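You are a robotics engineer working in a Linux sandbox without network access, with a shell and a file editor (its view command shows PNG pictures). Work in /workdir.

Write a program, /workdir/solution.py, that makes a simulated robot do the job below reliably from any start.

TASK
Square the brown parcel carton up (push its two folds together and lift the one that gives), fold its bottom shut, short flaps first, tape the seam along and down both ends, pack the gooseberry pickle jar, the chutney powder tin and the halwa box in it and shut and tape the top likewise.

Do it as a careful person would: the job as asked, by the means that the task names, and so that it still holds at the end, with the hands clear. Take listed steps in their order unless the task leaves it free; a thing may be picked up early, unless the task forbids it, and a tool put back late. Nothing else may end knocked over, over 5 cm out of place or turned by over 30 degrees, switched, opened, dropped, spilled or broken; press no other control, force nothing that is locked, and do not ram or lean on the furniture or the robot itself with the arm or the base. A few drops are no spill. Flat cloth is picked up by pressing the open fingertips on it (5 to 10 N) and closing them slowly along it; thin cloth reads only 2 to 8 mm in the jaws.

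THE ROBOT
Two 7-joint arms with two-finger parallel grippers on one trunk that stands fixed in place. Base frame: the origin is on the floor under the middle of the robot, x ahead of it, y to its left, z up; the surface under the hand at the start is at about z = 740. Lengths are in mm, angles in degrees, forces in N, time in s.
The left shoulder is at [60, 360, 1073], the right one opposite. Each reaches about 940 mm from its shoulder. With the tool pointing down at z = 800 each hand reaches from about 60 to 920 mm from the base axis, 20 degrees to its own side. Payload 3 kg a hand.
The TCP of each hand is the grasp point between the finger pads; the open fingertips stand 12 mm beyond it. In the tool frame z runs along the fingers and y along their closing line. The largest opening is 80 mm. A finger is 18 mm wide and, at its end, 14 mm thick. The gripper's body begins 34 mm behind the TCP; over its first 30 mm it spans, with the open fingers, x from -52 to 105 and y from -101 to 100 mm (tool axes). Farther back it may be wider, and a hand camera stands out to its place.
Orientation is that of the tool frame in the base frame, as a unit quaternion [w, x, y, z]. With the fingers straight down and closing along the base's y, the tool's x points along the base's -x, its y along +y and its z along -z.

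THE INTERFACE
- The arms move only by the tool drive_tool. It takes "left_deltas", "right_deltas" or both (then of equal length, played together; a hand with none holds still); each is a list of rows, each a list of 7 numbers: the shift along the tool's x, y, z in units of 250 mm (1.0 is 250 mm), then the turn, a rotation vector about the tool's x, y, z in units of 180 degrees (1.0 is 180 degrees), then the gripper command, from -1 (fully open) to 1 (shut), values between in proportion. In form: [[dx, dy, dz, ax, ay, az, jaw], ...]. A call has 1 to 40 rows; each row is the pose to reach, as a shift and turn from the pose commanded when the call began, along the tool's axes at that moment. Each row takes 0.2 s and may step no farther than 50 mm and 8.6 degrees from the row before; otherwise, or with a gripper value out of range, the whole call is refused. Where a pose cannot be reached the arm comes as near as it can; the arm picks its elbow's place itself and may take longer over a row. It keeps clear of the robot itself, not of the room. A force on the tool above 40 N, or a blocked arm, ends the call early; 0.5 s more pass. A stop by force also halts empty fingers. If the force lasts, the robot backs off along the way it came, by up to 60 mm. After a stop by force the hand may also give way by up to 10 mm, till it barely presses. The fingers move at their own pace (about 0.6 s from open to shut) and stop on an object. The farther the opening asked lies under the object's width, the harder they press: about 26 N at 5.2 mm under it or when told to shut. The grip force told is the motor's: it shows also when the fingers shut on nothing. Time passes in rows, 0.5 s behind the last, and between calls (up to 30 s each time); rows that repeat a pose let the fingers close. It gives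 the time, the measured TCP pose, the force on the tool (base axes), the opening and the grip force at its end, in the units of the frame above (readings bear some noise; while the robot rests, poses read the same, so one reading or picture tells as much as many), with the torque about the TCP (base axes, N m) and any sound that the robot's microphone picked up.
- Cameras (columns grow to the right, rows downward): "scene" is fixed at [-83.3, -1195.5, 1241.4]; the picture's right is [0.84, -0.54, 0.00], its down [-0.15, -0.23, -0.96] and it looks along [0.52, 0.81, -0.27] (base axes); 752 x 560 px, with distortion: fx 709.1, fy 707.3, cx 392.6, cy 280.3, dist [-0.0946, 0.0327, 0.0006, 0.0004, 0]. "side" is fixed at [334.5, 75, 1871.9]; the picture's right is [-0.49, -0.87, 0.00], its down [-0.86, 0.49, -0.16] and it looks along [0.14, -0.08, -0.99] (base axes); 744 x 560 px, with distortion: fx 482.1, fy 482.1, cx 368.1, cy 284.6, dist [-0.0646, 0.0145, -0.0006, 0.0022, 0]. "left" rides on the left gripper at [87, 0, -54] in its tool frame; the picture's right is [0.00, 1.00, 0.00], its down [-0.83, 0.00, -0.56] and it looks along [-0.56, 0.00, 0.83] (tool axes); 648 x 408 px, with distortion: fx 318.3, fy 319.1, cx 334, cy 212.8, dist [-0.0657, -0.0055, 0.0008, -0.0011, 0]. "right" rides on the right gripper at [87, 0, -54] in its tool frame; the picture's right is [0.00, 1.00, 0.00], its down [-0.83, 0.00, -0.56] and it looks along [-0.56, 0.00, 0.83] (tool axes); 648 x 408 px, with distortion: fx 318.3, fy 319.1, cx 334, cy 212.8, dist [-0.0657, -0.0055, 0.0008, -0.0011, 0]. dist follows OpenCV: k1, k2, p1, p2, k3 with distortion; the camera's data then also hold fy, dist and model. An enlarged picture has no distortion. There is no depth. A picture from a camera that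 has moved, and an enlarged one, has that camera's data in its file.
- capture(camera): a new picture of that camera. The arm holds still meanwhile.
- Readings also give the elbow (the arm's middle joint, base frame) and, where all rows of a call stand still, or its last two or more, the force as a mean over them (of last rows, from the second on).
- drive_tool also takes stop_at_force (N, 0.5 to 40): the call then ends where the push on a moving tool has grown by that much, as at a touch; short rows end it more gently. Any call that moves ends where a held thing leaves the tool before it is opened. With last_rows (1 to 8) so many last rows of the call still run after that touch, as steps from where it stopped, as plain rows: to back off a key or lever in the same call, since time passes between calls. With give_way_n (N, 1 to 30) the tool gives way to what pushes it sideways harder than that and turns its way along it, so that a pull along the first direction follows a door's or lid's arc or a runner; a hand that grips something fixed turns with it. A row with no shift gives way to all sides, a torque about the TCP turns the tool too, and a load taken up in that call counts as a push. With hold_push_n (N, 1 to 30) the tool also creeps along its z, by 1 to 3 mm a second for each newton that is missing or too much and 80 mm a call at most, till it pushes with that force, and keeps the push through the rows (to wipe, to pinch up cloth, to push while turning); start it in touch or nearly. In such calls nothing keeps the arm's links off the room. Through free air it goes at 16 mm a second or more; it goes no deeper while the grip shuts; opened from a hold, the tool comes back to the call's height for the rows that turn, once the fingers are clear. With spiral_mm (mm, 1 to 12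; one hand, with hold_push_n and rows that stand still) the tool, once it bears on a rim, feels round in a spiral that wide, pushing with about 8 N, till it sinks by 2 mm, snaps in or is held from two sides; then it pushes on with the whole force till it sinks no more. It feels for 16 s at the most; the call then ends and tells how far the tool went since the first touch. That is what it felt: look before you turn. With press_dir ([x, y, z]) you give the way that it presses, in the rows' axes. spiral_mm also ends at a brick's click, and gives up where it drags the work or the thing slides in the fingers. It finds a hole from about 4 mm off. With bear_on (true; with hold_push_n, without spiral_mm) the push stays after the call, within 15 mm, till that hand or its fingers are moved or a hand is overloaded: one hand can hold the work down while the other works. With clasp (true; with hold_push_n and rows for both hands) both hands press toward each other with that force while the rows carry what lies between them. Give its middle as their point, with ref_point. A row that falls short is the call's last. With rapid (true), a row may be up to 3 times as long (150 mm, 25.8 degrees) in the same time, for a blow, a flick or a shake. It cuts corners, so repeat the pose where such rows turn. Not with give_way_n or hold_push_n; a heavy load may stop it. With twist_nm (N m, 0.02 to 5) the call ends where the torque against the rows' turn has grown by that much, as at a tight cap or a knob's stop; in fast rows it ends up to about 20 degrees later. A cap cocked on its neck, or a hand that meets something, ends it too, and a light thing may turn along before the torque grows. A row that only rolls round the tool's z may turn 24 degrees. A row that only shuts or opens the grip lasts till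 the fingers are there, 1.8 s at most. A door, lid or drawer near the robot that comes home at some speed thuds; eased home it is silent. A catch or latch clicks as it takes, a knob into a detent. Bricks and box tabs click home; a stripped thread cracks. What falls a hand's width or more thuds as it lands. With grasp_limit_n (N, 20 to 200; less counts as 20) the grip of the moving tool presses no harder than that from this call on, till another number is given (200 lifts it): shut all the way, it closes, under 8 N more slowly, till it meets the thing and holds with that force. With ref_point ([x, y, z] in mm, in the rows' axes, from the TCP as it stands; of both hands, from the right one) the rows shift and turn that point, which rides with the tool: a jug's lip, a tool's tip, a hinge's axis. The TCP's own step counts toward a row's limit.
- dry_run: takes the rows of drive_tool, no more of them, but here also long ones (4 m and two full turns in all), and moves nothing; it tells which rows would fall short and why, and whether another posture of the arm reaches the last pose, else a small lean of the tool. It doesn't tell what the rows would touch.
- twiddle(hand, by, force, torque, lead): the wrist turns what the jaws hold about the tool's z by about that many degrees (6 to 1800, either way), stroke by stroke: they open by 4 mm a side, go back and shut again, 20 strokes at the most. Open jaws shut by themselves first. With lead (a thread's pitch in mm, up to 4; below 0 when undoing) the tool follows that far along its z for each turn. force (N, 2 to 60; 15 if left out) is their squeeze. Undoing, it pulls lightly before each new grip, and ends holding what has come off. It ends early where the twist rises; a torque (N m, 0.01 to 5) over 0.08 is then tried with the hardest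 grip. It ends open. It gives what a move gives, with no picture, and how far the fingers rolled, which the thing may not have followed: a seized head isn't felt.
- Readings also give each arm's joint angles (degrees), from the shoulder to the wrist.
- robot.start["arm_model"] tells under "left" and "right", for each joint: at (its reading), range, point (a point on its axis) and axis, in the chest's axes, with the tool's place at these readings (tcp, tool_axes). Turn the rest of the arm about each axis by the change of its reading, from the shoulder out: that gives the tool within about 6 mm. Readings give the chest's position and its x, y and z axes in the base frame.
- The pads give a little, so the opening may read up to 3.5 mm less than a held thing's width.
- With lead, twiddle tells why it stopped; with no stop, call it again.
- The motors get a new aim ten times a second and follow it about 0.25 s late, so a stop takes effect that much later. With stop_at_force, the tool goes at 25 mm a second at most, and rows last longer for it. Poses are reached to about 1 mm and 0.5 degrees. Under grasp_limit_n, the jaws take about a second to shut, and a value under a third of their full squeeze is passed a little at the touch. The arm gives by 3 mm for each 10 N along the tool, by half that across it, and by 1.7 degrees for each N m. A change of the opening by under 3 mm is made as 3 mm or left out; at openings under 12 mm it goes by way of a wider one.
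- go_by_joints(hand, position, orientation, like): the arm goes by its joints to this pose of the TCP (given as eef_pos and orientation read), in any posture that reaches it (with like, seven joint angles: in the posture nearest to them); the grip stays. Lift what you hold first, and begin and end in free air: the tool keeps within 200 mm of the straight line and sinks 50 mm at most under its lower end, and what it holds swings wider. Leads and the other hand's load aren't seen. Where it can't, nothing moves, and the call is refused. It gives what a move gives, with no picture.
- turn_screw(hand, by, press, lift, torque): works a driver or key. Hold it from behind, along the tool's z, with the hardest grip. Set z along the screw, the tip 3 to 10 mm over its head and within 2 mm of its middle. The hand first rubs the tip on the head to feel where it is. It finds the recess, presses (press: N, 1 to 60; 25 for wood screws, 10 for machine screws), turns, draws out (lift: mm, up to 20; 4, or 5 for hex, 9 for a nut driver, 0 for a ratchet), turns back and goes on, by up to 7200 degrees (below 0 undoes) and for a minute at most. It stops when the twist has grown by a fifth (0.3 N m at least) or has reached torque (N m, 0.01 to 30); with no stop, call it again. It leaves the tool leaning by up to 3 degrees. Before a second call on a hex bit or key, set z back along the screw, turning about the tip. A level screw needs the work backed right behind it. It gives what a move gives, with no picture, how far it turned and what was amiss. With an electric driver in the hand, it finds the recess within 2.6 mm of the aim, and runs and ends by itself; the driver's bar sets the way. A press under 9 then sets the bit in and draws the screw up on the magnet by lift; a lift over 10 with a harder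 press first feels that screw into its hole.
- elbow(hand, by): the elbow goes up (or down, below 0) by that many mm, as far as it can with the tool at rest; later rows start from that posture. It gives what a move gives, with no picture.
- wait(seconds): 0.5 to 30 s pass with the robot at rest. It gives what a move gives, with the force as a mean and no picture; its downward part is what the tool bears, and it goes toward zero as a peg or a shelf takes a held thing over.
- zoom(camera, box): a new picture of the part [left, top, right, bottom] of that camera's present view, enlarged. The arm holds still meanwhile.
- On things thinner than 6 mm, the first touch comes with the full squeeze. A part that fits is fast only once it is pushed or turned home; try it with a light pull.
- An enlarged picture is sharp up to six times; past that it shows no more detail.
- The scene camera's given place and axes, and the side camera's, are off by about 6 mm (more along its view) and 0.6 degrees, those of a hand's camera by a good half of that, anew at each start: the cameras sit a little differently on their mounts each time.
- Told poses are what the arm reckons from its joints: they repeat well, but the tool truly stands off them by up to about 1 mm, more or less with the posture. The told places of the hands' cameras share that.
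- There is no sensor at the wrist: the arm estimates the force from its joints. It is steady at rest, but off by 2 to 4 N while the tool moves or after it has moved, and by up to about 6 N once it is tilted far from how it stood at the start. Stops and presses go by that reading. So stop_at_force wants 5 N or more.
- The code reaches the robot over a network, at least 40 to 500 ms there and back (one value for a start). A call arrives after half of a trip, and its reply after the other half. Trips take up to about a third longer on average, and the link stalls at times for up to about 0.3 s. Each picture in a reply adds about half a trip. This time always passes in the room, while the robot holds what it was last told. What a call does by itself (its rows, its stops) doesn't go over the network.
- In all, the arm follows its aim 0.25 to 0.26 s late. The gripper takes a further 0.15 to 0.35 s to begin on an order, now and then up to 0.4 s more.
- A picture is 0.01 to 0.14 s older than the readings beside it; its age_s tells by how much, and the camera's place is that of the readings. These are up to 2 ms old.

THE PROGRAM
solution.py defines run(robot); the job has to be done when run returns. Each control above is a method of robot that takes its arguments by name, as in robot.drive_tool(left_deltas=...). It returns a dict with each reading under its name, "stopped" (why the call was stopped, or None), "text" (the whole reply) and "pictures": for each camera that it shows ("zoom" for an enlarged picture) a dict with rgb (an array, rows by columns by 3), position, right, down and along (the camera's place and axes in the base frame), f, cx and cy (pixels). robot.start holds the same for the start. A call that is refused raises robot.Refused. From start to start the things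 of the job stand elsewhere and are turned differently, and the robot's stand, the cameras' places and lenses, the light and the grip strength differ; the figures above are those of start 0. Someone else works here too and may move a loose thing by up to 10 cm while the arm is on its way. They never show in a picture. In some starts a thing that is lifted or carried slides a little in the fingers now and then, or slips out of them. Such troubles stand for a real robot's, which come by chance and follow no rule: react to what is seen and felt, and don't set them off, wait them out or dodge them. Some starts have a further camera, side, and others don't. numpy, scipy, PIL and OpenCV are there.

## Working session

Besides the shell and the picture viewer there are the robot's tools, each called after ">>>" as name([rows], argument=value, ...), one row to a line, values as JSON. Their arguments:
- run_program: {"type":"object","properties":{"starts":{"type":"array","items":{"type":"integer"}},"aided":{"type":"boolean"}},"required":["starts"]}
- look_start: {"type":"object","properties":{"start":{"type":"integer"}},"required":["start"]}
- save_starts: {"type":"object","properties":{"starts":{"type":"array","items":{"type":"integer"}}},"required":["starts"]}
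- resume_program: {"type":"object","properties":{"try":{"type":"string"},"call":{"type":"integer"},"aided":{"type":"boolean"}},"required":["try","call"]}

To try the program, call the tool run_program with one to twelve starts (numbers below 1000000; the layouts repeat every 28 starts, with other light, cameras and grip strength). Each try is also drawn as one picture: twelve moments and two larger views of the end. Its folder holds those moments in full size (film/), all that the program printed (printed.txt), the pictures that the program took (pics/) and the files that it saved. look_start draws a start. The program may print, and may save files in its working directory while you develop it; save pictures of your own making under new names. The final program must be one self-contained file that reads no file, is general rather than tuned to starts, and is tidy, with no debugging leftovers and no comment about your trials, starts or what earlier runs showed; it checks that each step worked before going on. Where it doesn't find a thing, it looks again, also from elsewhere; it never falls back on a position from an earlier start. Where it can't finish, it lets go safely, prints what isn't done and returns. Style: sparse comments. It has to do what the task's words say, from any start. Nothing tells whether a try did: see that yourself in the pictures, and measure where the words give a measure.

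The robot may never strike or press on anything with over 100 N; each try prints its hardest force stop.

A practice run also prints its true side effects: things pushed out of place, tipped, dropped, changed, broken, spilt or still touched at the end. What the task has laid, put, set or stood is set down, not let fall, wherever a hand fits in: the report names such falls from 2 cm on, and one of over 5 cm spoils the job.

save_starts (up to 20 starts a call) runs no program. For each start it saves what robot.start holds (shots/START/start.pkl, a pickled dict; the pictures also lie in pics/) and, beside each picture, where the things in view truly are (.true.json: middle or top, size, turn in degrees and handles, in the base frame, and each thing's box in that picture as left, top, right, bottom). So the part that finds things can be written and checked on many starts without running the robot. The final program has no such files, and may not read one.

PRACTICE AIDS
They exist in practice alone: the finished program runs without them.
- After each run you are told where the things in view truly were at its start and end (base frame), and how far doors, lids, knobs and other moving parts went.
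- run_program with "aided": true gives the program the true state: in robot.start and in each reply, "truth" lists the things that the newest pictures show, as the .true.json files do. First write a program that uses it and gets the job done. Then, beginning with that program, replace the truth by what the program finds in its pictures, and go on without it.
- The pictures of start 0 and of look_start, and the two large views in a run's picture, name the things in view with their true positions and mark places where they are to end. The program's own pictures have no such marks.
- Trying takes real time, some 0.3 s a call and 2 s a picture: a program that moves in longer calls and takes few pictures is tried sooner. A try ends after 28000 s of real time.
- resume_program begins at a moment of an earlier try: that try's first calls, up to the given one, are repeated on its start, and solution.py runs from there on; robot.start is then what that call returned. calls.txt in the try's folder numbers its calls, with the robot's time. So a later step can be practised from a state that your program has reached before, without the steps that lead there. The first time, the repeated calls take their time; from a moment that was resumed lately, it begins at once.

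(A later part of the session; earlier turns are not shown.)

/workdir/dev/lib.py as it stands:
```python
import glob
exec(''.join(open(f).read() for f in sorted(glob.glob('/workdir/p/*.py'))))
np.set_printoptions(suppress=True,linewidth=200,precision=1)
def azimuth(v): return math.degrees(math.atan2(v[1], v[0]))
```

```bash
cd /workdir && cat p/50_job.py
```

```text
# ---------------------------------------------------------------- the job

# Where each item goes in the carton (s, n), the heading of the hand's camera from e, and the hand's lean.
PLACES = {HALWA: (0, 0, -119, 0), JAR: (63, -10, 180, 20), TIN: (-63, 10, 0, 20)}
TRIES = 7


class Job:
    def __init__(self, robot):
        self.ground = Ground()
        self.rig = Rig(robot, self.ground)
        self.eyes = Eyes(self.rig, self.ground)
        self.carton = self.expected = self.work = self.turning = self.gun = self.gun_home = self.parking = None
        self.items, self.stands, self.rests, self.views, self.hold, self.parked = {}, [], {}, [], Hold(), False

    def steps(self):
        """Each step's name, its action, and the test of what is seen afterwards."""
        def shutting(end):
            return [(f'fold the short {end} flaps', self.fold_short, lambda: min(self.carton.short) > 20 and self.carton.angle > 78),
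                    (f'fold the long {end} flaps', self.fold_long, lambda: min(self.carton.long) > 28),
                    (f'tape the {end}', self.tape, self.is_taped),
                    ('lay the tape gun aside', self.park_gun, lambda: self.parked)]

        return [('find the things', self.find_things, lambda: self.work is not None),
                ('push the carton open', self.push_open, lambda: self.carton.angle > 20),
                ('square the carton', self.square, lambda: self.carton.angle > 52),
                ('stand the carton on its top', self.stand_up, lambda: self.carton.standing),
                *shutting('bottom'),
                ('turn the carton over', self.turn_over, lambda: self.carton.shut),
                ('stand the carton on its bottom', self.stand_up, lambda: self.carton.standing),
                ('spread the top flaps', self.spread, lambda: max(self.carton.long) < -35),
                *((f'pack the {name}', functools.partial(self.pack, name), functools.partial(self.is_packed, name)) for name in ITEMS),
                *shutting('top')]

    def perform(self, action, test):
        for _ in range(TRIES):
            carton = self.carton
            if carton and carton.standing and carton.angle > 78 and not carton.spot.near(self.work, 25, 7):
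                self.attempt(self.recentre)
            self.attempt(action)
            if test():
                return
        raise Failed(f'it did not work in {TRIES} tries')

    def attempt(self, action):
        try:
            action()
        except Blocked as mishap:
            print('Interrupted:', mishap)
            self.free_hands()
        if self.carton:
            self.look()

    def free_hands(self):
        """Withdraw, and put back what the hands still hold."""
        for _ in range(3):
            self.rig.withdraw()
            with contextlib.suppress(Blocked):
                for hand in HANDS:
                    if self.rig.load[hand] is not None:
                        self.put_back(hand)
                return

    def put_back(self, hand):
        pose, opening = self.rests[hand]
        above = [key(**{hand: shifted(pose, UP * z)}, step=30) for z in (330, 25, 0)]
        self.rig.enter(above, self.carton.spot)
        self.rig.follow(above[1:2])
        self.lower(hand, pose)
        self.release(hand, opening)

    def lower(self, hand, pose):
        """Lower what the hand holds to the pose or till it touches, and tell whether it is down."""
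        self.rig.follow([key(**{hand: pose}, step=5)], stop_at_force=11)
        return self.rig.pose(hand)[0][2] < pose[0][2] + 14

    def release(self, hand, opening, back=UP):
        pose, self.rig.load[hand] = jaws(self.rig.aim[hand], opening), None
        way = [key(**{hand: pose})] * 3 + [key(**{hand: shifted(pose, 50 * back)}, step=15)]
        self.rig.follow(way + [key(**{hand: shifted(pose, 50 * back + UP * (140 if hand == 'left' else 200))})], grasp_limit_n=200)

    def expect(self, **changes):
        self.expected = dataclasses.replace(self.carton, **changes)

    def view_from(self, viewpoint, spot):
        try:
            self.rig.enter([viewpoint(spot)], spot)
        except Blocked:
            self.rig.withdraw()
        self.views += self.eyes.take()

    def look(self):
        """Find the carton, either as expected or as it was: from above, and failing that from elsewhere."""
        guesses = [carton for carton in (self.expected, self.carton) if carton]
        self.expected, self.views = None, []
        for viewpoint in (perch_key, near_key, lambda spot: survey_key(400)):
            self.view_from(viewpoint, guesses[0].middle())
            found = self.eyes.carton(self.views, guesses)
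            if found:
                self.carton = found
                return
        raise Failed('the carton is not to be seen')

    def do(self, way, sequel=()):
        """Follow the way, in postures that also suit its sequel."""
        self.rig.enter([*way, *sequel], self.carton.middle())
        self.rig.follow(way[1:])

    def find_things(self):
        rig, eyes = self.rig, self.eyes
        for x in (330, 400, 270):
            rig.follow([survey_key(x)])
            views = eyes.take()
            guess = eyes.seek_carton(views, Carton(Spot(550, -120, 280)), 260, 88)
            for viewpoint in (near_key, perch_key):
                rig.follow([viewpoint(guess.middle())])
                views += eyes.take()
            carton, agreeing = eyes.fit_carton(views, guess, calibrate=True)
            gun, self.items = eyes.gun(views, Spot(580, -480, 0), 240, range(-48, 73, 8), 0.3), eyes.items(views)
            if agreeing > 0.85 and gun and len(self.items) == len(ITEMS):
                eyes.map_table(views, carton, gun.spot, self.items)
                self.carton, self.gun, self.work = carton, gun.spot, choose_work(self.ground)
                self.stands = [item.spot for item in self.items.values()]
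                return
        raise Failed('the carton, the tape gun or an item is not to be seen')

    def push_open(self):
        for _ in range(3):
            route = choose_squaring(self.ground, self.carton.spot, self.work)
            if route[-1].near(route[0], 6, 2):
                break
            self.expect(spot=route[-1])
            approach, touch, slide, retreat = dragging_way(route)
            self.do(approach, slide + retreat)
            self.rig.follow(touch, stop_at_force=10)
            self.rig.follow(slide, hold_push_n=15)
            self.rig.follow(retreat)
            self.look()
        self.expect(spot=self.carton.spot.moved(60), angle=40)
        self.do(opening_way(self.carton.spot))

    def square(self):
        self.expect(spot=self.carton.spot.moved(75), angle=62)
        self.do(bending_way(self.carton.spot, self.carton.angle))

    def stand_up(self):
        tube, angle = self.carton.spot, self.carton.angle
        by = choose_slide(self.ground, tube, angle, self.carton.shut)
        if by > 10:
            self.expect(spot=tube.moved(-by))
            self.do(sliding_way(tube, angle, by, 2 if self.carton.shut else 45))
            self.look()
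        self.expect(spot=self.work, standing=True, angle=max(72, self.carton.angle))
        self.do(standing_way(self.carton.spot, self.carton.angle, self.work, self.carton.foot))

    def recentre(self):
        self.expect(spot=self.work)
        self.do(nudging_way(self.carton.spot, self.work, self.carton.hinge - 20, 48, 3))

    def fold_short(self):
        self.expect(angle=87, short=(55, 55))
        approach, press, retreat = creasing_way(self.carton.spot, self.carton.shut, self.carton.short)
        self.do(approach, press + retreat)
        # The flaps jam until they have drawn the carton square, so they are worked in.
        for force in (16, 18, 20, 22, 24):
            self.rig.follow(press, stop_at_force=force)
            if all(self.rig.pose(h)[0][2] < press[-1][h][0][2] + (15 if self.carton.shut else 7) for h in HANDS):
                break
            self.rig.follow(retreat[:1] + approach[-1:])
        self.rig.follow(retreat)

    def fold_long(self):
        self.expect(long=(46, 46))
        self.do(folding_way(self.carton.spot, self.carton.hinge, self.carton.long))

    def find_gun(self):
        """Bring the right hand over the gun, wherever it lies now, and turn it back if it has fallen over."""
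        wider = []
        for _ in range(TRIES + 3):
            self.rig.enter([over_gun(self.gun)] + sum(gripping_way(self.gun), []), self.carton.spot)
            close = self.eyes.take(['right'])
            gun = self.eyes.gun(close + wider, self.gun, 112, self.gun.yaw + np.arange(-72, 73, 8), 0.4 if wider else 0.65)
            wider = []
            if gun:
                near, self.gun = gun.spot.near(self.gun, 30, 15), gun.spot
                self.ground.mark('gun', 58, gun_outlines(self.gun))
                if near and not gun.fallen:
                    return
                if near:
                    self.flip_gun(self.parking or self.gun_home or self.gun)
            else:
                for x in (330, 420):
                    self.rig.enter([survey_key(x)], Spot(x, -100, 0))
                    wider += self.eyes.take()
                gun = self.eyes.gun(close + wider, self.gun, 320, range(0, 360, 12), 0.25)
                on_edge = None if gun else self.eyes.gun_on_edge(close + wider, self.gun)
                self.gun = gun.spot if gun else on_edge or self.gun
                if on_edge:
                    self.tip_gun()
                    wider = []
        raise Failed('the tape gun is not to be seen')

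    def tip_gun(self):
        approach, push, retreat = tipping_way(self.gun, math.copysign(1, (self.gun.c - self.carton.spot.c) @ self.gun.n))
        self.do(approach, push + retreat)
        self.rig.follow(push, stop_at_force=15)
        self.rig.follow(retreat)

    def raise_gun(self, way):
        """Take the gun by its handle and follow the rest of the way; tell whether that has worked."""
        approach, descend, grip, lift = way
        try:
            self.rig.follow(approach)
            if self.rig.follow(descend, stop_at_force=15) and self.rig.follow(grip) and 18 < self.rig.opening('right') < 26:
                return self.rig.follow(lift)
        except Blocked as mishap:
            print('Interrupted:', mishap)
        self.rig.withdraw()
        return False

    def flip_gun(self, goal):
        def worth(way):
            return max((found[0] for found in self.rig.postures('right', tracks(sum(way, []))['right'], False)), default=-math.inf)

        way = max((flipping_way(self.gun, goal, camera, roll) for camera in (-1, 1) for roll in (-1, 1)), key=worth)
        self.rig.enter(sum(way, []), self.carton.spot)
        if self.raise_gun(way):
            self.release('right', 56)
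            self.gun = goal

    def take_gun(self):
        for _ in range(TRIES):
            self.find_gun()
            self.gun_home, self.hold = self.gun_home or self.gun, Hold()
            if self.raise_gun(gripping_way(self.gun)):
                self.rig.load['right'] = GUN
                return
        raise Failed('the tape gun cannot be gripped')

    def lay_tape(self):
        """One pass with the gun; the sound of the tape coming off the roll tells that it sticks."""
        rig, box, top = self.rig, self.carton.spot, self.carton.hinge + 6

        def way(stage):
            return taping_way(box, top, self.hold)[stage]

        def dab(depth):
            """The grip bears little steady push across the gun, so the tape is dabbed onto the near wall."""
            rig.follow(way(('near', depth))[:1])
            ripped = rig.hears('rip', way(('near', depth))[1:], rapid=True)
            self.hold.along, self.hold.tilt = self.hold.along + 0.8, self.hold.tilt - 0.3
            self.note(depth)  #dev
            return ripped

        def roll(stage, normal, level, force):
            """Press the roller against the face with this normal, and correct the hold by where they meet."""
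            ripped = rig.hears('rip', way(stage), hold_push_n=force, press_dir=(rig.aim['right'][1].T @ -normal).tolist())
            miss = (self.hold.place(rig.pose('right'))[0] - box.at(0, 0, top)) @ normal - level
            self.note(stage)  #dev
            if abs(miss) > 20:
                raise Blocked('the roller has missed the carton')
            self.hold.along += miss
            return ripped

        rig.enter(sum(taping_way(box, top, self.hold).values(), []), box, afresh=True)
        self.hold = self.eyes.hold(self.eyes.take(['left'])[0], rig.pose('right')) or self.hold
        self.note('show')  #dev
        rig.follow(way('hold'))
        rig.follow(way('land'), stop_at_force=22)
        if not any(dab(WALL_DEPTHS[-1]) for _ in range(4)):
            raise Blocked('the tape does not stick')
        for depth in WALL_DEPTHS[-2::-1]:
            dab(depth)
        rig.follow(way('over'))
        roll('begin', UP, 10, 9)
        rig.follow(way('let go'))
        roll('along', UP, 10, 9)
        rig.follow(way('round'))
        rig.follow(way('land again'), stop_at_force=20)
        rig.follow(way('close in'))
        for stage in (('far', depth) for depth in WALL_DEPTHS):
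            for force in (6, 7.5, 9):
                if roll(stage, box.e, 114, force):
                    break
        if not rig.hears('snap', way('cut')):
            print('The tape was not heard to part.')
        rig.follow(way('clear'))

    def tape(self):
        self.take_gun()
        self.parking, self.parked = self.gun_home, False
        if not self.carton.shut:
            self.turning = choose_turning(self.ground, self.carton.spot)
            self.parking = choose_parking(self.ground, self.gun_home, swept(turning_way(self.carton.spot, self.turning)))
        try:
            self.lay_tape()
        finally:
            self.book_parking()
        self.expect(short=(90, 90), long=(90, 90))
        self.put_back('right')

    def book_parking(self):
        self.gun, self.rests['right'] = self.parking, (gun_pose(self.parking, 0, self.hold), 56)
        self.ground.mark('gun', 58, gun_outlines(self.gun))

    def park_gun(self):
        """See where the gun has come to lie, and move it if that is not its place."""
        self.find_gun()
        self.parked = self.gun.near(self.parking, 25, 15)
        if not self.parked:
            self.take_gun()
            self.book_parking()
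            self.put_back('right')

    def is_taped(self):
        self.view_from(ends_key, self.carton.spot)
        return min(self.carton.long) > 75 and self.eyes.taped(self.views, self.carton)

    def turn_over(self):
        self.expect(spot=self.turning.moved(0, 35), standing=False, shut=True, short=(0, 0), long=(0, 0))
        self.do(turning_way(self.carton.spot, self.turning))

    def spread(self):
        self.expect(long=(-58, -58))
        self.do(spreading_way(self.carton.spot))

    def find_item(self, name):
        """Bring the left hand over the item, wherever it is now."""
        others = [self.items[other].spot if other in self.items else self.place_of(other)
                  for other in ITEMS if other != name and KINDS[other].colour == KINDS[name].colour]
        spot, height = self.items[name].spot, 150
        for elsewhere in (V(0, 0), V(-60, 110), V(110, 0), V(0, 160), V(-90, -60), V(0, 0)):
            views = []
            for aside in (-45, 45):
                above = [key((spot.c + V(-height / 4, aside, 70 + height), DOWN, 80))]
                self.rig.follow(above) if views else self.rig.enter(above, self.carton.spot)
                views += self.eyes.take(['left'])
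            item = self.eyes.item(views, name, spot, height, others, 0.55) or self.eyes.fallen_item(views, name, spot, height, others)
            if item:
                self.items[name] = item
                self.ground.mark(name, item.top, [KINDS[name].outline(item.spot)])
                if height < 200 and item.spot.near(spot, 40, 180):
                    return item
            spot, height = (item.spot, 150) if item else (Spot(*self.items[name].spot.c[:2] + elsewhere, 0), 330)
        raise Failed(f'the {name} is not to be seen')

    def place_of(self, name):
        s, n, facing, _ = PLACES[name]
        return Spot(*self.carton.spot.at(s, n)[:2], self.carton.spot.yaw + facing)

    def ease(self, way):
        """How well the left arm can follow a carrying way."""
        arm, poses = self.rig.arms['left'], [k['left'] for k in sum(way, [])]
        return min(arm.follow(arm.zero, poses)[1], 15) - 1.7 * np.linalg.norm(rotvec(poses[0][1].T @ poses[-1][1]))

    def carry(self, name, way, width, back=UP):
        rig, (take, carry, down) = self.rig, way
        rig.enter(take + carry + down, self.carton.spot)
        rig.follow(take[1:], grasp_limit_n=20)
        if abs(rig.opening('left') - width + 2) > 6:
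            raise Blocked(f'the {name} is not in the fingers')
        rig.load['left'], self.rests['left'] = ITEM, (take[-2]['left'], min(80, width + 15))
        rig.follow(carry)
        if not any(self.lower('left', down[0]['left']) for _ in range(3)):
            raise Blocked(f'the {name} does not go down')
        self.release('left', width + 9, back)

    def pick_up(self, name, spot):
        """Stand a fallen jar or tin up on the board; if it is hemmed in, bring it into the open first."""
        def room(*ways):
            solid = swept(sum(ways, []))
            return min(self.ground.clearance(solid, [name]), carton.clearance(solid), 8)

        def stands(yaws):
            return [Spot(*stand.c[:2], yaw) for stand in self.stands for yaw in yaws]

        carton, kind = Ground(), KINDS[name]
        carton.mark('carton', 170, [rectangle(self.carton.spot, (-104, 104), (-74, 74))])
        options = [(room(way[0], way[2]), way, stand, kind.width) for stand in stands(range(-120, 61, 30))
                   for way in (righting_way(spot, stand, lean) for lean in (35, 20, 5))]
        options += [(room(way[0], way[2], righting_way(stand, stand, 20)[0]) - 6, way, stand, kind.height)
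                    for stand in stands(range(90, 271, 45))
                    for way in (freeing_way(spot, stand, lean, side) for lean in (35, 15) for side in (-1, 1))]
        options = sorted(options, key=lambda option: -option[0])[:70]
        _, way, stand, width = max(options, key=lambda option: 3 * option[0] + self.ease(option[1]))
        self.carry(name, way, width, -way[2][0]['left'][1][:, 2])
        self.items[name].spot = stand

    def pack(self, name):
        item, goal, lean, width = self.find_item(name), self.place_of(name), PLACES[name][3], KINDS[name].width
        if item.fallen:
            return self.pick_up(name, item.spot)
        yaws = range(0, 360, 20) if lean else (item.spot.yaw, item.spot.yaw + 180)
        ways = [packing_way(Spot(*item.spot.c[:2], yaw), item.top, width, goal, lean) for yaw in yaws]
        self.carry(name, max(ways, key=lambda way: 3 * min(self.ground.clearance(swept(way[0]), [name]), 8) + self.ease(way)), width)

    def is_packed(self, name):
        if self.eyes.inside(self.views, name, self.place_of(name)):
            del self.items[name], self.ground.things[name]
        return name not in self.items


def run(robot):
    job = Job(robot)
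    steps = job.steps()
    try:
        while steps:
            job.perform(*steps[0][1:])
            del steps[0]
    except Exception as failure:
        job.free_hands()
        print(f'Stopped: {failure}. Not done: ' + '; '.join(name for name, _, _ in steps))
    else:
        print('The carton is packed and taped.')
```

```bash
cd /workdir && cat p/35_ways.py p/38_models.py; cat dev/x_flip.py dev/s38.py dev/s37.py dev/mk.sh
```

```text
# ---------------------------------------------------------------- ways

def dragging_way(route):
    """The right fingertips press on the flat carton and slide it along the route: (approach, touch, slide, retreat)."""
    def on(spot, z, step=45, turn=8):
        return key(right=jaws(tip_at(spot.at(70, 0, z), frame(-UP, -spot.n)), 80), step=step, turn=turn)

    return ([on(route[0], 120), on(route[0], 22)], [on(route[0], 8, 1.5)],
            [on(spot, 12, 14, 3) for spot in route[:1] * 6 + route], [on(route[-1], 120)])


def opening_way(tube):
    """Both hands push the folds together and the right one lifts its fold."""
    def lifted(angle, shift):
        squeeze, lean = np.interp(angle, [8, 20], [6, 4]), np.clip(angle - 30, 8, 50)
        level = angle - math.degrees(18 * (sind(lean) - sind(8)) / 200)
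        return key(heel_pose(tube, shift + squeeze - 100, np.interp(angle, [12, 26, 38], [0, 1.5, 4]), lean),
                   fold_pose(tube, shift - squeeze + 100 + 140 * cosd(level),
                             140 * sind(level) + np.interp(level, [2, 30, 90], [3, 4.5, 3])))

    def beside(out, left, right, step):
        return key(jaws(heel_pose(tube, -100 - out, left, 8), 50), jaws(fold_pose(tube, 240 + out, right), 50), step)

    way = [beside(12, 120, 120, 45), beside(12, 18, 18, 45), beside(12, 4, 8, 7),
           beside(12, 0, 6.5, 1.5), beside(1, 0, 6.5, 6), beside(-6, 0, 8, 2.5)]
    way += [lifted(a, np.interp(a, [30, 70], [0, 60])) for a in np.linspace(4, 88, 35)]
    way += [lifted(a, 60) for a in np.linspace(85, 42, 13)]
    left, right = shifted(way[-1]['left'], -20 * tube.e), shifted(way[-1]['right'], 25 * tube.e)
    return way + [key(left, right, 9), key(shifted(left, UP * 250), shifted(right, UP * 170))]


def bending_way(tube, angle):
    """The right hand takes the raised corner on past square, so that the folds lose their set."""
    def behind(spot, a, out=0.0, z=3.5):
        return jaws(heel_pose(spot, min(-87, 13 * cosd(a) / sind(a) - 102) - out, z, 50), 50)

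    way = [key(behind(tube, angle, 14, 140), jaws(straddle_pose(tube, angle, 80, 20, 12), 56)),
           key(behind(tube, angle, 14, 8), straddle_pose(tube, angle, 15, 20, 12)),
           key(behind(tube, angle, 3), straddle_pose(tube, angle, 4, 20, 12), 7)]
    for a in np.linspace(angle, 84, 20):
        moved = tube.moved(np.interp(a, [angle + 8, 84], [0, 75]))
        dz, ds = np.interp(a, [angle, 78, 84], [4, 3, 2]), np.interp(a, [50, 70], [-3, 0])
        way.append(key(behind(moved, a), straddle_pose(moved, a, dz, 20, ds)))
    heel = way[-1]['left']
    way += [key(right=straddle_pose(moved, a, dz, 20), step=1.3) for a, dz in ((86, -1), *[(88, -6.5)] * 8)]
    way += [key(shifted(heel, tube.e * s + UP * z)) for s, z in ((-30, 10), (-60, 220), (-260, 260))]
    way += [key(right=straddle_pose(moved, a, np.interp(a, [90, 120], [-6.5, -2.5]), np.interp(a, [90, 110], [20, 0])))
            for a in np.linspace(91, 131, 15)]
    way += [key(right=straddle_pose(moved, a, np.interp(a, [60, 105, 120], [3, -3, -2]), 0)) for a in np.linspace(128, 60, 21)]
    return way + [key(right=straddle_pose(moved, 60, 150, 0))]


def sliding_way(tube, angle, by, give):
    """The right fingers push the lying carton to the left by its upper corner, which first yields by give."""
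    def at(s, dz, step):
        return key(right=jaws(fold_pose(tube, 102 + 140 * cosd(angle) + s, 140 * sind(angle) + dz), 80), step=step)

    return [at(25, 120, 45), at(25, -15, 30), at(-by - give, -15, 12), at(20 - by, 0, 12), at(20 - by, 120, 45)]


def standing_way(tube, angle, goal, foot):
    """The left hand takes the lying carton by its upper near flap and stands it at goal."""
    height, start = 140 * sind(angle) + 7, tube.at(70 * cosd(angle))

    def grip(tilt, bend, t, lift, slide):
        turn = rot(UP, t * wrap(goal.yaw - tube.yaw)) @ rot(-tube.e, tilt)
        middle = start + (goal.c - start) * t + tube.n * slide + UP * (foot * sind(tilt) + height / 2 * cosd(tilt) + lift)
        along = rot(-tube.e, bend) @ tube.n
        return middle + turn @ (UP * (height / 2 - 1.7) - tube.n * 51 - along * 48), turn @ frame(along, -tube.e)

    carry = [grip(8 + 82 * t, 27 * (1 - t), t, np.interp(t, [0, .3, 1], [0, 12, 15]), 9 * (1 - t)) for t in np.linspace(0, 1, 19)]
    around = grip(0, 0, 0, 0, 0)[0], carry[0][1]
    before, down = shifted(around, UP * 5 - tube.n * 55), shifted(carry[-1], -15 * UP)
    way = [key(jaws(shifted(before, UP * 130), 80)), key(before), key(around, step=20), key(jaws(around, 40)),
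           key(jaws(carry[0], 30), step=8), key(jaws(carry[0], 0))]
    way += [key(pose, step=25) for pose in carry[1:]] + [key(down, step=4), key(jaws(down, 40))]
    return way + [key(shifted(down, UP * z - goal.e * s), step=30) for s, z in ((15, 30), (70, 90))]


def creasing_way(box, shut, angles=(0, 0)):
    """Both hands fold the short flaps in: (approach, press, retreat).

    Until its bottom is shut the carton is skewed, and a finger of each hand stands beside a long flap to keep it from spinning.
    """
    hinge, reach, low, aside, opening = (99, 22, 30, 0, 0) if shut else (168, 28, 18, 44, 64)

    def at(inset, dz, slope, step=45, aslant=0):
        insets = [inset + aslant * sind(min(0, angle)) for angle in angles]
        return pair(lambda side: jaws(crease_pose(box, side, hinge, insets[side > 0], dz, slope, aside), opening), step)

    return ([at(-32, 120, 55, 45, 70), at(-32, 35, 37, 45, 70), at(-12, 35, 30, 10),
             at(0, 35, low + 4, 6), at(12, 32, low + 2, 6), at(reach - 4, 26, low, 6)],
            [at(reach, 16, low, 5), at(reach, -8, low, 5)],
            [at(reach - 4, 30, low, 12), at(-5, 45, 30, 15), at(-32, 120, 55)])


def folding_way(box, hinge, angles):
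    """The left hand keeps the short flaps down while the right folds the far flap, then folds the near one."""
    def push(side, lean):
        def at(angle, reach, lean, x, back=0, out=0, dz=0):
            return jaws(shifted(flap_pose(box, side, hinge + 4, angle, reach, lean, x, back), side * box.n * out + UP * dz), 30)

        if angles[side > 0] < -12:
            before = [at(-75, 70, 15, -9, 14, 14, 130), at(-75, 70, 15, -9, 14, 14), at(-50, 70, 15, -9, 14), at(-25, 70, 15, -9, 14),
                      at(-8, 70, 25, -9, 2), at(10, 70, lean, -3)]
        else:
            before = [at(0, 70, lean, 3, 0, 30, 70), at(0, 70, lean, 3, 0, 22), at(0, 70, lean, 3), at(15, 70, lean, 0)]
        stroke = [at(30, 70, lean, -2), at(45, 70, lean, -3), at(60, 46, lean, 9), at(75, 35, lean, 9), at(90, 28, lean, 9, dz=-4)]
        return before[:2], before[2:] + stroke, [at(60, 35, lean, 9), at(40, 45, lean, -9, 0, 20, 90)]

    def keeper(z, n=-28):
        return jaws(keeper_pose(box, hinge + z, n, 6), 80)

    far, near = push(1, 40), push(-1, 38)
    way = [key(keeper(110), far[0][0]), key(keeper(48)), key(keeper(-8), step=12), key(right=far[0][1])]
    way += [key(right=pose, step=9, turn=4) for pose in far[1]]
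    way += [key(keeper(40), step=20), key(keeper(95, -45))] + [key(pose) for pose in near[0]]
    way += [key(pose, step=9, turn=4) for pose in near[1] + near[1][-1:] * 15]
    return way + [key(near[2][0], far[2][0], 12), key(near[2][1], far[2][1], 30)]


def gun_pose(gun, lift=0.0, hold=Hold()):
    """Right hand holding the gun where it lies on its side."""
    return gun.at(144 - hold.along, -17.5, 29 - hold.above + lift), rot(UP, gun.yaw) @ hold.tool


def over_gun(gun):
    return key(right=jaws(gun_pose(gun.moved(-60), 220, Hold(0)), 60))


def gripping_way(gun):
    """The fingers slide along the handle up to the roll, which keeps the gun from swivelling: (approach, descend, grip, lift)."""
    def at(s, lift, opening, step=45):
        return key(right=jaws(gun_pose(gun.moved(s), lift), opening), step=step)

    return ([at(-16, 55, 60)], [at(-16, 0, 60, 5)], [*[at(-16, 0, 30)] * 4, at(4, 0, 30, 4), at(4, 0, 0)],
            [at(4, 30, 0, 8), at(0, 330, 0, 25)])


def tipping_way(gun, side):
    """The shut fingers push over a gun that stands on edge: (approach, push, retreat)."""
    def at(n, z, step):
        return key(right=(gun.at(25, side * n, z), frame(-UP, -gun.e), 0), step=step)

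    return [at(-65, 260, 45), at(-65, 175, 30)], [at(-65, 98, 5), at(35, 98, 5)], [at(35, 260, 30)]


def flipping_way(gun, goal, camera, roll):
    """A fallen gun is raised by its handle's end till it hangs, turned, and trailed down onto its plate at goal.

    It swivels in the fingers meanwhile. camera and roll are 1 or -1. The parts are those of gripping_way.
    """
    def at(spot, angle, lean, side, lift=0, opening=0, step=18):
        R = frame(spot.e * sind(lean) - UP * cosd(lean), side * spot.e)
        return key(right=(spot.at(152 - 280 * cosd(angle), 0, 280 * sind(angle) + lift), R, opening), step=step)

    start, end = gun.moved(0, 17.5), goal.moved(0, -17.5)
    turn = (goal.yaw + 180 - gun.yaw) % 360 - 360 * (roll < 0)
    hanging = [Spot(*end.at(-60)[:2] - 152 * heading(yaw)[:2], yaw) for yaw in gun.yaw + np.linspace(0, turn, 7)]
    lean = 45 if camera < 0 else 33
    flip = [at(start, angle, 20, camera) for angle in range(10, 71, 10)] + [at(spot, 90, 0, camera, 40, step=30) for spot in hanging]
    flip += [at(end.moved(0.6 * angle - 14), angle, lean, -camera, 35 if angle > 80 else 2) for angle in np.linspace(86, 6, 11)]
    return ([at(start, 6, 20, camera, lift, 60, 45) for lift in (200, 55)], [at(start, 6, 20, camera, 0, 60, 5)],
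            [at(start, 6, 20, camera)], flip)


WALL_DEPTHS = (10, 26, 42)  # where the tape is pressed onto an end wall, below the edge


def taping_way(box, top, hold):
    """The left hand holds the flaps while the gun goes up one end, along the seam and down the other, in stages."""
    def roller(s, z, pitch, step=45, turn=8, n=0):
        return key(right=roller_pose(box, hold, s, top + z, pitch, n), step=step, turn=turn)

    def holder(s, z, n=0, step=45, opening=54):
        return key(jaws(seam_pose(box, s, top + z, 12 * (s < 0), n), opening), step=step)

    passing, facing = np.interp(box.c[0], [450, 590], [-70, -170]), heading(box.yaw + 15)
    showing = roller(130, 90, 30, n=passing)['right']
    watching = showing[0] - facing * 200 + UP * 110, frame(facing * sind(35) - UP * cosd(35), -facing), 76
    return {
        'show': [key(watching, showing)],
        'hold': [holder(-400, 300 - top, -200), roller(-150, 90, 20, n=passing), roller(-150, -43, 20, 30), holder(-200, 180, -260),
                 holder(20, 100, -180, 45, 76), holder(40, 58, -90, 45, 76),
                 holder(40, 52, 0, 25, 76), holder(70, 34, 0, 10, 76)],
        # The fingers close as they descend, so that they keep their places on the turning flaps.
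        'land': [holder(70, 44 * cosd(a) - 1, 0, 3, 144 - 88 * sind(a)) for a in range(50, 91, 8)] + [holder(70, -5, 0, 2)],
        **{('near', z): [roller(-150, -z, 20, 15), roller(-101, -z, 4, turn=17), roller(-101, -z, 4), roller(-125, -z, 12)]
           for z in WALL_DEPTHS[::-1]},
        'over': [roller(-120, 18, 14, 12), roller(-96, 18, 10, 12), roller(-96, 12, 10, 6)],
        'begin': [roller(-96, 10, 10), roller(-93, 10, 10, 1), roller(-70, 10, 8, 5)],
        'let go': [holder(70, 20, 0, 12), holder(70, 28, -110, 30), holder(-20, 50, -205)],
        'along': [roller(20, 10, 12, 5), roller(96, 10, 18, 5)],
        'round': [roller(104, 16, 25, 6), roller(120, 12, 50, 20), roller(122, -9, 82, 20), holder(-70, 25, -130), holder(-70, 15, 0, 30)],
        'land again': [holder(-70, -5, 0, 2.5)],
        'close in': [roller(116, -9, 82, 6)],
        **{('far', z): [roller(114, -z, 82, 4)] * 3 for z in WALL_DEPTHS},
        'cut': [roller(128, -43, 80, 8), roller(165, -40, 40, 12), roller(250, -35, 15, 12)],
        'clear': [holder(-70, 40, 0, 20), key(holder(-70, 200, -120)['left'], roller(250, 210 - top, 15)['right'])],
    }


def nudging_way(box, goal, z, slope, squeeze):
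    """Both hands slide the standing carton to goal by its end walls."""
    def at(spot, squeeze, z, step):
        return pair(lambda side: jaws(nudge_pose(spot, side, squeeze, z, slope), 70), step, 3)

    return ([at(box, -35, z + 120, 45), at(box, -20, z, 45)] + [at(spot, squeeze, z, 9) for spot in route_between(box, goal)]
            + [at(goal, -15, z, 9), at(goal, -35, z + 120, 30)])


def turning_way(box, goal):
    """Both hands turn the upturned carton to goal, clasp its ends and roll it onto its far side."""
    def clasp(tilt, lift, squeeze, step=8):
        return pair(lambda side: jaws(clasp_pose(goal, side, tilt, lift, squeeze), 26), step, 5 if step < 20 else 8)

    way = nudging_way(box, goal, 150, 66, 0)[:-1]
    way += [clasp(0, 0, -20, 45), clasp(0, 0, -3), clasp(0, 0, 4, 3)] + [clasp(tilt, 12, 4) for tilt in np.linspace(0, 90, 13)]
    return way + [clasp(90, 0, 4, 5), clasp(90, 0, -25, 15), clasp(90, 200, -50, 45)]


def spreading_way(box):
    """Both hands bend the long top flaps outwards, out of the way of the packing."""
    def at(angle, out=0, dz=0, step=9):
        return pair(lambda side: jaws(spread_pose(box, side, angle, out, dz), 50), step)

    return ([at(0, 30, 90, 45), at(0, -18, 35, 45), at(0, -18, 15, 15), at(0, -8, 0, 15)]
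            + [at(a) for a in (*range(0, 120, 10), 118, 100, 80, 60, 45)] + [at(45, 0, 130, 45)])


def item_pose(spot, z, lean):
    """Left hand over an item, its camera towards spot.e and leaning that way; at full stretch it also leans back."""
    away = spot.c - V(60, 360, TABLE)
    back = np.interp(np.linalg.norm(away) - 4 * lean, [770, 850], [0, 20])
    return spot.at(0, 0, z), rot(np.cross(away, UP), back) @ frame(-UP * cosd(lean) - spot.e * sind(lean), spot.e)


def carrying_way(grip, width, down, back=UP, aslant=0):
    """The left hand comes from the direction back, takes an item at one pose and brings it to another: (take, carry, set down)."""
    def high(pose, step, turn):
        return key((V(*pose[0][:2], TABLE + 265), pose[1]), step=step, turn=turn)

    clear, over = shifted(grip, 130 * back), (down[0], rot(UP, aslant) @ down[1])
    return ([key(jaws(shifted(clear, 40 * UP), min(80, width + 20))), key(clear), key(shifted(grip, 30 * back)),
             key(grip, step=10), key(jaws(grip, 0))],
            [key(shifted(grip, 20 * UP), step=10), key(clear, step=30), high(clear, 30, 8),
             high(over, 35, 6), key(shifted(over, 75 * UP), step=25)],
            [key(down)])


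def packing_way(spot, top, width, goal, lean):
    """The item is taken by its top. An upright hand goes into the carton aslant, to pass the edges of the short flaps."""
    depth, release, aslant = (4, 81, 0) if lean else (7, 67, -16)
    return carrying_way(item_pose(spot, top - depth, lean), width, item_pose(goal, release, lean), UP, aslant)


def righting_way(spot, stand, lean):
    """A fallen jar or tin is taken across, near its lid, and stood up."""
    grip = item_pose(spot.moved(14), 33, lean)
    return carrying_way(grip, 60, (stand.at(0, 0, 53), rot(UP, stand.yaw - spot.yaw) @ rot(spot.n, -90) @ grip[1]), -grip[1][:, 2])


def freeing_way(spot, stand, lean, side):
    """A fallen jar or tin that has rolled against something is taken by its ends and laid down in the open."""
    grip = item_pose(Spot(*spot.c[:2], spot.yaw + 90 * side), 35, lean)
    return carrying_way(grip, 70, (stand.at(0, 0, 37), rot(UP, stand.yaw - spot.yaw) @ grip[1]), -grip[1][:, 2])


def survey_key(x):
    """Both cameras look over the table."""
    return pair(lambda side: (V(x, -100 - side * 310, TABLE + 420), DOWN))


def near_key(spot):
    """Both cameras look at the spot slantwise."""
    return pair(lambda side: (spot.c + V(-150, -side * 150, 330), frame(-UP, heading(180 + side * 45))))


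def ends_key(spot):
    """Each camera looks at an end wall of the standing carton."""
    return pair(lambda side: (spot.at(side * 215, 0, 300), frame(-UP * cosd(10) - side * spot.e * sind(10), side * spot.e)))


def perch_key(spot):
    """Both cameras look down at the spot, each from its own side."""
    return pair(lambda side: (spot.c + V(-83, -side * 190, 476), frame(-UP, -side * Y)))


# ---------------------------------------------------------------- the things

@dataclasses.dataclass
class Carton:
    """spot is the middle of the lowest wall while the carton lies, and of its footprint once it stands.

    angle is that of its corners. short and long tell how far each of the near (or upper) flaps is folded in;
    the flaps of the other end are either straight or shut.
    """
    spot: Spot
    angle: float = 2.0
    standing: bool = False
    shut: bool = False
    short: tuple = (0, 0)
    long: tuple = (0, 0)

    @property
    def foot(self):
        return 53 if self.shut else 121

    @property
    def hinge(self):
        return 99 if self.shut else 168

    def middle(self):
        return self.spot if self.standing else self.spot.moved(70 * cosd(self.angle))

    def panels(self):
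        """Middles, axes and half sizes of the walls and flaps."""
        rise = V(cosd(self.angle), 0, sind(self.angle))
        core, aside = 70 * rise + 3.3 * UP, np.cross(Y, rise)
        found = []
        for middle, across, inward, width, depth, fold in (
                (core - 70 * rise, X, UP, 100, 51, self.long[0]), (core + 70 * rise, X, -UP, 100, 51, self.long[1]),
                (core - 100 * X, rise, aside, 70, 47, self.short[0]), (core + 100 * X, rise, -aside, 70, 47, self.short[1])):
            middle = middle - 1.7 * inward
            found.append((middle, (across, Y, inward), (width, 50, 1.7)))
            for end, bent in ((-Y, fold), (Y, 90 * self.shut)):
                along = end * cosd(bent) + inward * sind(bent)
                found.append((middle + end * depth + along * 35, (across, along, np.cross(across, along)), (width - 2, 35, 1.7)))
        middles, axes, halves = (np.array(part, float) for part in zip(*found))
        turn = rot(UP, self.spot.yaw)
        if self.standing:
            middles, turn = middles - core - Y * self.foot, turn @ rot(-X, 90)
        return self.spot.c + middles @ turn.T, axes @ turn.T, halves


@dataclasses.dataclass
class Item:
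    """A thing as it is seen. The lid of a fallen jar or tin points along spot.e."""
    spot: Spot
    top: float
    fallen: bool = False


def disc(radius, s=0.0, n=0.0, z=0.0, count=24):
    """Points on a circle, each with its outward normal."""
    normals = np.array([heading(a) for a in np.arange(count) * 360 / count])
    return np.hstack([V(s, n, z) + radius * normals, normals])


def oblong(half_s, half_n, s=0.0, n=0.0, z=0.0):
    """Points on a rectangle's sides, each with its outward normal."""
    return np.array([(*(V(s, n, z) + sign * normal * out + along * t), *(sign * normal))
                     for normal, out, along, half in ((X, half_s, Y, half_n), (Y, half_n, X, half_s)) for sign in (-1, 1)
                     for t in np.linspace(5 - half, half - 5, int(half / 3))])


def hoops(places):
    """Points across the upper side of a fallen jar or tin, at these places along it."""
    return np.array([(s, 27 * sind(a), 31 + 27 * cosd(a)) for s in places for a in range(-40, 41, 10)])


@dataclasses.dataclass
class Kind:
    """bands tells where red bands run round a jar or tin, from its middle towards its lid."""
    colour: str
    rim: np.ndarray
    height: float
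    width: float
    yaws: tuple = (0,)
    bands: tuple = ()

    def outline(self, spot):
        return cv2.convexHull((self.rim[:, :3] @ rot(UP, spot.yaw).T + spot.c)[:, :2].astype(np.float32))[:, 0]


ITEMS = HALWA, JAR, TIN = 'halwa box', 'gooseberry pickle jar', 'chutney powder tin'
KINDS = {HALWA: Kind('orange', oblong(40, 20), 60, 40, tuple(range(0, 180, 10))),
         JAR: Kind('yellow', disc(26), 68, 54, bands=(14,)), TIN: Kind('yellow', disc(27.5), 70, 55, bands=(19, -29))}
BOARD, FLOOR = 8, 7  # heights of the board that the items come on, and of the carton's floor
# The rim of the gun's blue parts, points on its roll and points that are not blue. A fallen gun shows its plate.
GUN_LOOKS = {False: (np.vstack([disc(37.5, 36.5, 11.3, 54), oblong(63, 11.5, -90, -17.2, 43)]),
                     disc(45, 36.5, 11.3, 54), np.empty((0, 3))),
             True: (np.vstack([disc(37.5, 36.5, -11.3, 52, 48)[30:43], oblong(57, 11.5, -96, 17.2, 41)]),
                    disc(45, 36.5, -11.3, 52)[14:23], disc(15, 36, 0, 56))}

def gpeek(job,tag,cams=('scene',)):
    px=job.rig.robot; px.fresh={}
    for c in cams: px.capture(camera=c)
    x=px.fresh.get('blue tape gun'); o=''
    if x: o=f"c{V(*x['centre'])} yaw{x['yaw']} z{x['foot_top_z']}"
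    print(f"  #{px.n} {tag} {o}")
def worth(self,way): return max((f[0] for f in self.rig.postures('right',tracks(sum(way,[]))['right'],False)),default=-99)
def edge_way(gun,goal,side,yaw):
    a,d,g,f=flipping_way(gun.moved(0,-35),goal,-1,1); f=f[:7]; H=Spot(*goal.c[:2],yaw); R0=frame(H.e*sind(-25)-UP*cosd(25),-H.e)
    f+=[key(right=(H.at(0,0,320),frame(-UP,-H.e),0),step=25),key(right=(H.at(0,0,320),R0,0),step=25)]; R1=frame(-H.e*sind(11)-UP*cosd(11),-H.e)
    for t in range(0,67,6): f.append(key(right=(H.at(0,side*(285*sind(t)+t*0.3),285*cosd(t)+20+t*0.5),rot(-side*H.e,t)@R1,0),step=18))
    return a,d,g,f
def experiment(self):
    self.find_gun(); self.gun_home=self.gun
    for dx,dy,side,yaw in GOALS:
        goal=Spot(*self.gun_home.c[:2]+V(dx,dy),0); way=edge_way(self.gun,goal,side,yaw)
        print('EDGE',sp(goal),worth(self,way)); self.rig.enter(sum(way,[]),self.carton.spot)
        if self.raise_gun(way): self.release('right',80,-self.rig.aim['right'][1][:,2])
        gpeek(self,'dropped'); self.find_gun(); gpeek(self,'found')
    raise Failed('end of experiment')
_tip=Job.tip_gun
def tip(self): print('TIP',sp(self.gun)); _tip(self); gpeek(self,'tipped')
_flip=Job.flip_gun
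def flip(self,goal): print('FLIP',sp(self.gun)); _flip(self,goal); gpeek(self,'flipped')
Job.push_open=experiment; Job.tip_gun=tip; Job.flip_gun=flip
GOALS=[(100,-60,1,90),(100,-60,-1,-90),(100,-80,1,70)]
exec(open('/workdir/dev/lib.py').read())
import pickle,builtins,warnings,time,sys; warnings.simplefilter('ignore'); P=builtins.print; L=[]; print=lambda *a:L.append(a)
d=sys.argv[1]; S=pickle.load(open(d+'/shots2.pkl','rb')); st=pickle.load(open(d+'/state1.pkl','rb'))
for grp in sys.argv[2:]:
    a,b=map(int,grp.split('-')); ss=[s for s in S if a<=s['n']<=b and s['hand'] in HANDS]; views=[View(s['hand'],s['pic'],st['mounts'][s['hand']]) for s in ss]
    x=[s['truth']['blue tape gun'] for s in ss if 'blue tape gun' in s['truth']][0]; t=Spot(*x['centre'][:2],x['yaw']); L.clear()
    g=Eyes.gun(views,t.moved(40,40),320,range(0,360,12),0.25); t0=time.time(); e=Eyes.gun_on_edge(views,t.moved(40,40))
    P(grp,len(views),x['centre'],x['yaw'],'flat',g and (g.spot.c[:2],round(g.spot.yaw),g.fallen),'edge',e and (e.c[:2],e.yaw),L,round(time.time()-t0,1))
exec(open('/workdir/dev/lib.py').read())
import pickle,sys
from PIL import Image
S=pickle.load(open(sys.argv[1]+'/shots2.pkl','rb')); M=Image.new('RGB',(1296,408*len(sys.argv[2:])))
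for i,n in enumerate(sys.argv[2:]):
    s=[x for x in S if x['n']==int(n)][0]; v=View(s['hand'],s['pic'],np.zeros(6)); im=v.rgb.astype(np.uint8); m=im.copy()
    m[v.masks['blue']]=(0,255,255); m[v.masks['card']]=(255,0,255)
    M.paste(Image.fromarray(im),(0,408*i)); M.paste(Image.fromarray(m),(648,408*i))
M.save('view/a.png')
#!/bin/bash
# mk.sh last [verbose] [run-folder step] [experiment]
cd /workdir; python3 dev/build.py dev/m_full.py
R=None; [ -n "$3" ] && R="'/workdir/runs/$3/state$4.pkl'" && python3 -c "import pickle;print('call',pickle.load(open($R,'rb'))['n'])"
echo "LAST,VERBOSE,RESUME=$1,${2:-0},$R" >> solution.py
[ -n "$5" ] && cat $5 >> solution.py; python3 -c "compile(open('solution.py').read(),'s','exec')"
```

```bash
cd /workdir && export OMP_NUM_THREADS=1 && (python3 dev/s38.py runs/115_start130 49-59 89-99 129-139 & python3 dev/s38.py runs/114_start125 170-180 42-52 90-100 140-150; wait); grep -n "capture" runs/115_start130/calls.txt | head -50; cat runs/115_start130/log.txt | tail -60
```

```text
49-59 5 [506.0, -537.0, 789.0] 23.0 flat (array([ 497.7, -503.6]), 48, True) edge (array([ 507.2, -534.6]), np.float64(20.0)) [('gun', False, np.float64(0.54), 0.81, array([0.1, nan, 0.3, nan, 0.3], dtype=float32)), ('gun', True, np.float64(0.44), 0.62, array([0. , nan, 0.5, nan, 0.4], dtype=float32)), ('edge', np.float64(1.0))] 0.4
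89-99 5 [477.0, -502.0, 789.0] 48.0 flat (array([ 453.1, -472.9]), 70, True) edge (array([ 474. , -495.5]), np.float64(50.0)) [('gun', False, np.float64(0.46), 0.7, array([0. , nan, 0.3, nan, 0.2], dtype=float32)), ('gun', True, np.float64(0.36), 0.69, array([0. , nan, 0.8, nan, 0.3], dtype=float32)), ('edge', np.float64(0.8406658371289571))] 0.4
129-139 3 [477.0, -502.0, 789.0] 48.0 flat (array([ 462.5, -464.3]), 73, True) edge (array([ 474. , -505.5]), np.float64(50.0)) [('gun', False, np.float64(0.45), 0.67, array([0. , nan, 0.3], dtype=float32)), ('gun', True, np.float64(0.36), 0.73, array([0. , nan, 0.6], dtype=float32)), ('edge', np.float64(0.75))] 0.3
170-180 5 [623.0, -364.0, 792.0] -102.0 flat None edge (array([ 623.8, -361.4]), np.float64(260.0)) [('gun', False, np.float64(0.49), 0.78, array([nan,  0.,  0.,  0.,  0.], dtype=float32)), ('gun', True, np.float64(0.62), 0.71, array([0., 0., 0., 0., 0.], dtype=float32)), ('edge', np.float64(0.7729788193818069))] 0.4
42-52 5 [600.0, -506.0, 767.0] 61.0 flat (array([ 595.2, -502.8]), 59, True) edge None [('gun', False, np.float64(0.13), 0.76, array([0.3, nan, 0.3, nan, 0.3], dtype=float32)), ('gun', True, np.float64(0.7), 0.89, array([1. , nan, 0.9, nan, 1. ], dtype=float32)), ('edge', np.float64(0.24781132892843205))] 0.4
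90-100 5 [552.0, -622.0, 767.0] -63.0 flat (array([ 552. , -619.6]), 300, True) edge None [('gun', False, np.float64(0.16), 0.67, array([0.3, nan, 0.3, nan, 0.3], dtype=float32)), ('gun', True, np.float64(0.83), 0.8, array([ 1., nan,  1., nan,  1.], dtype=float32)), ('edge', np.float64(0.27240466754267345))] 0.4
140-150 5 [548.0, -564.0, 767.0] 156.0 flat (array([ 548. , -565.6]), 159, True) edge None [('gun', False, np.float64(0.17), 0.7, array([nan, nan, 0.3, nan, 0.3], dtype=float32)), ('gun', True, np.float64(0.76), 0.82, array([ 1., nan,  1., nan,  1.], dtype=float32)), ('edge', np.float64(0.26167719584009763))] 0.4
3:3 4.0 s capture
4:4 4.5 s capture
7:7 9.3 s capture
8:8 9.8 s capture
11:11 14.4 s capture
12:12 14.9 s capture
16:16 22.7 s capture
17:17 23.2 s capture
21:21 29.6 s capture
44:44 82.0 s capture
45:45 82.5 s capture
49:49 88.9 s capture
53:53 95.5 s capture
54:54 96.1 s capture
58:58 100.6 s capture
59:59 101.2 s capture
63:63 108.4 s capture
67:67 113.3 s capture
68:68 113.8 s capture
72:72 117.7 s capture
73:73 118.2 s capture
77:77 125.4 s capture
85:85 146.8 s capture
89:89 155.3 s capture
93:93 160.0 s capture
94:94 160.5 s capture
98:98 164.5 s capture
99:99 165.1 s capture
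103:103 172.7 s capture
107:107 178.1 s capture
108:108 178.6 s capture
112:112 182.7 s capture
113:113 183.2 s capture
117:117 190.8 s capture
121:121 196.2 s capture
122:122 196.7 s capture
126:126 200.8 s capture
127:127 201.3 s capture
131:131 209.0 s capture
135:135 214.4 s capture
136:136 214.9 s capture
140:140 218.8 s capture
141:141 219.3 s capture
145:145 227.0 s capture
149:149 232.5 s capture
150:150 233.0 s capture
154:154 237.1 s capture
155:155 237.6 s capture
159:159 245.2 s capture
163:163 250.7 s capture
gun False 0.37 0.78 [0.]
gun True 0.53 0.7 [0.]
  #89 gun None None [477.0, -502.0, 789.0]
gun False 0.46 0.79 [0.  nan 0.3 nan 0.2]
gun True 0.4 0.76 [0.  nan 0.8 nan 0.3]
  #99 gun ('(454.2,-473.0,71.6)', True) (6.3,36.3,23.6) [477.0, -502.0, 789.0]
gun False 0.39 0.73 [0.  nan 0.4 nan 0.2]
gun True 0.39 0.66 [0.  nan 0.8 nan 0.3]
  #103 gun None None [477.0, -502.0, 789.0]
gun False 0.47 0.68 [0.  nan 0.2 nan 0.2]
gun True 0.4 0.74 [0.  nan 0.9 nan 0.3]
  #113 gun ('(453.1,-473.1,70.5)', True) (5.5,37.1,22.5) [477.0, -502.0, 789.0]
gun False 0.42 0.74 [0.  nan 0.4 nan 0.3]
gun True 0.37 0.76 [0.  nan 0.9 nan 0.3]
  #117 gun None None [477.0, -502.0, 789.0]
gun False 0.44 0.72 [0.  nan 0.3 nan 0.2]
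gun True 0.41 0.72 [0.  nan 0.8 nan 0.3]
  #127 gun ('(453.7,-472.3,70.2)', True) (6.5,37.2,22.2) [477.0, -502.0, 789.0]
gun False 0.43 0.75 [0.  nan 0.4 nan 0.2]
gun True 0.38 0.75 [0.  nan 0.8 nan 0.3]
  #131 gun None None [477.0, -502.0, 789.0]
gun False 0.47 0.79 [0.  nan 0.3 nan 0.3]
gun True 0.42 0.67 [0.  nan 0.8 nan 0.3]
  #141 gun ('(453.0,-472.8,70.5)', True) (5.7,37.4,22.5) [477.0, -502.0, 789.0]
gun False 0.41 0.75 [0.  nan 0.4 nan 0.3]
gun True 0.38 0.68 [0.  nan 0.9 nan 0.3]
  #145 gun None None [477.0, -502.0, 789.0]
gun False 0.46 0.7 [0.  nan 0.3 nan 0.3]
gun True 0.39 0.69 [0.  nan 0.8 nan 0.3]
  #155 gun ('(453.2,-473.4,71.3)', True) (5.4,36.8,23.3) [477.0, -502.0, 789.0]
gun False 0.41 0.73 [0.  nan 0.3 nan 0.3]
gun True 0.37 0.69 [0.  nan 0.9 nan 0.3]
  #159 gun None None [477.0, -502.0, 789.0]
gun False 0.45 0.8 [0.  nan 0.3 nan 0.2]
gun True 0.38 0.75 [0.  nan 0.8 nan 0.3]
  #169 gun ('(453.2,-472.8,70.4)', True) (5.8,37.2,22.4) [477.0, -502.0, 789.0]
gun False 0.41 0.78 [0.  nan 0.3 nan 0.2]
gun True 0.37 0.72 [0.  nan 0.8 nan 0.3]
  #173 gun None None [477.0, -502.0, 789.0]
gun False 0.45 0.75 [0.  nan 0.3 nan 0.2]
gun True 0.4 0.71 [0.  nan 0.9 nan 0.3]
  #183 gun ('(453.5,-473.2,71.3)', True) (5.7,36.7,23.3) [477.0, -502.0, 789.0]
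Traceback (most recent call last):
  File "solution.py", line 2058, in run
    print(f'== {i} {name} #{px.n} t{px.t:.0f} real{time.time()-t0:.0f}'); job.perform(step,test)
                                                                          ~~~~~~~~~~~^^^^^^^^^^^
  File "solution.py", line 1570, in perform
    self.attempt(action)
    ~~~~~~~~~~~~^^^^^^^^
  File "solution.py", line 1577, in attempt
    action()
    ~~~~~~^^
  File "solution.py", line 2111, in experiment
    self.find_gun(); self.gun_home=self.gun
    ~~~~~~~~~~~~~^^
  File "solution.py", line 1731, in find_gun
    raise Failed('the tape gun is not to be seen')
<run_path>.Failed: the tape gun is not to be seen

== end #183 t273 real281
```

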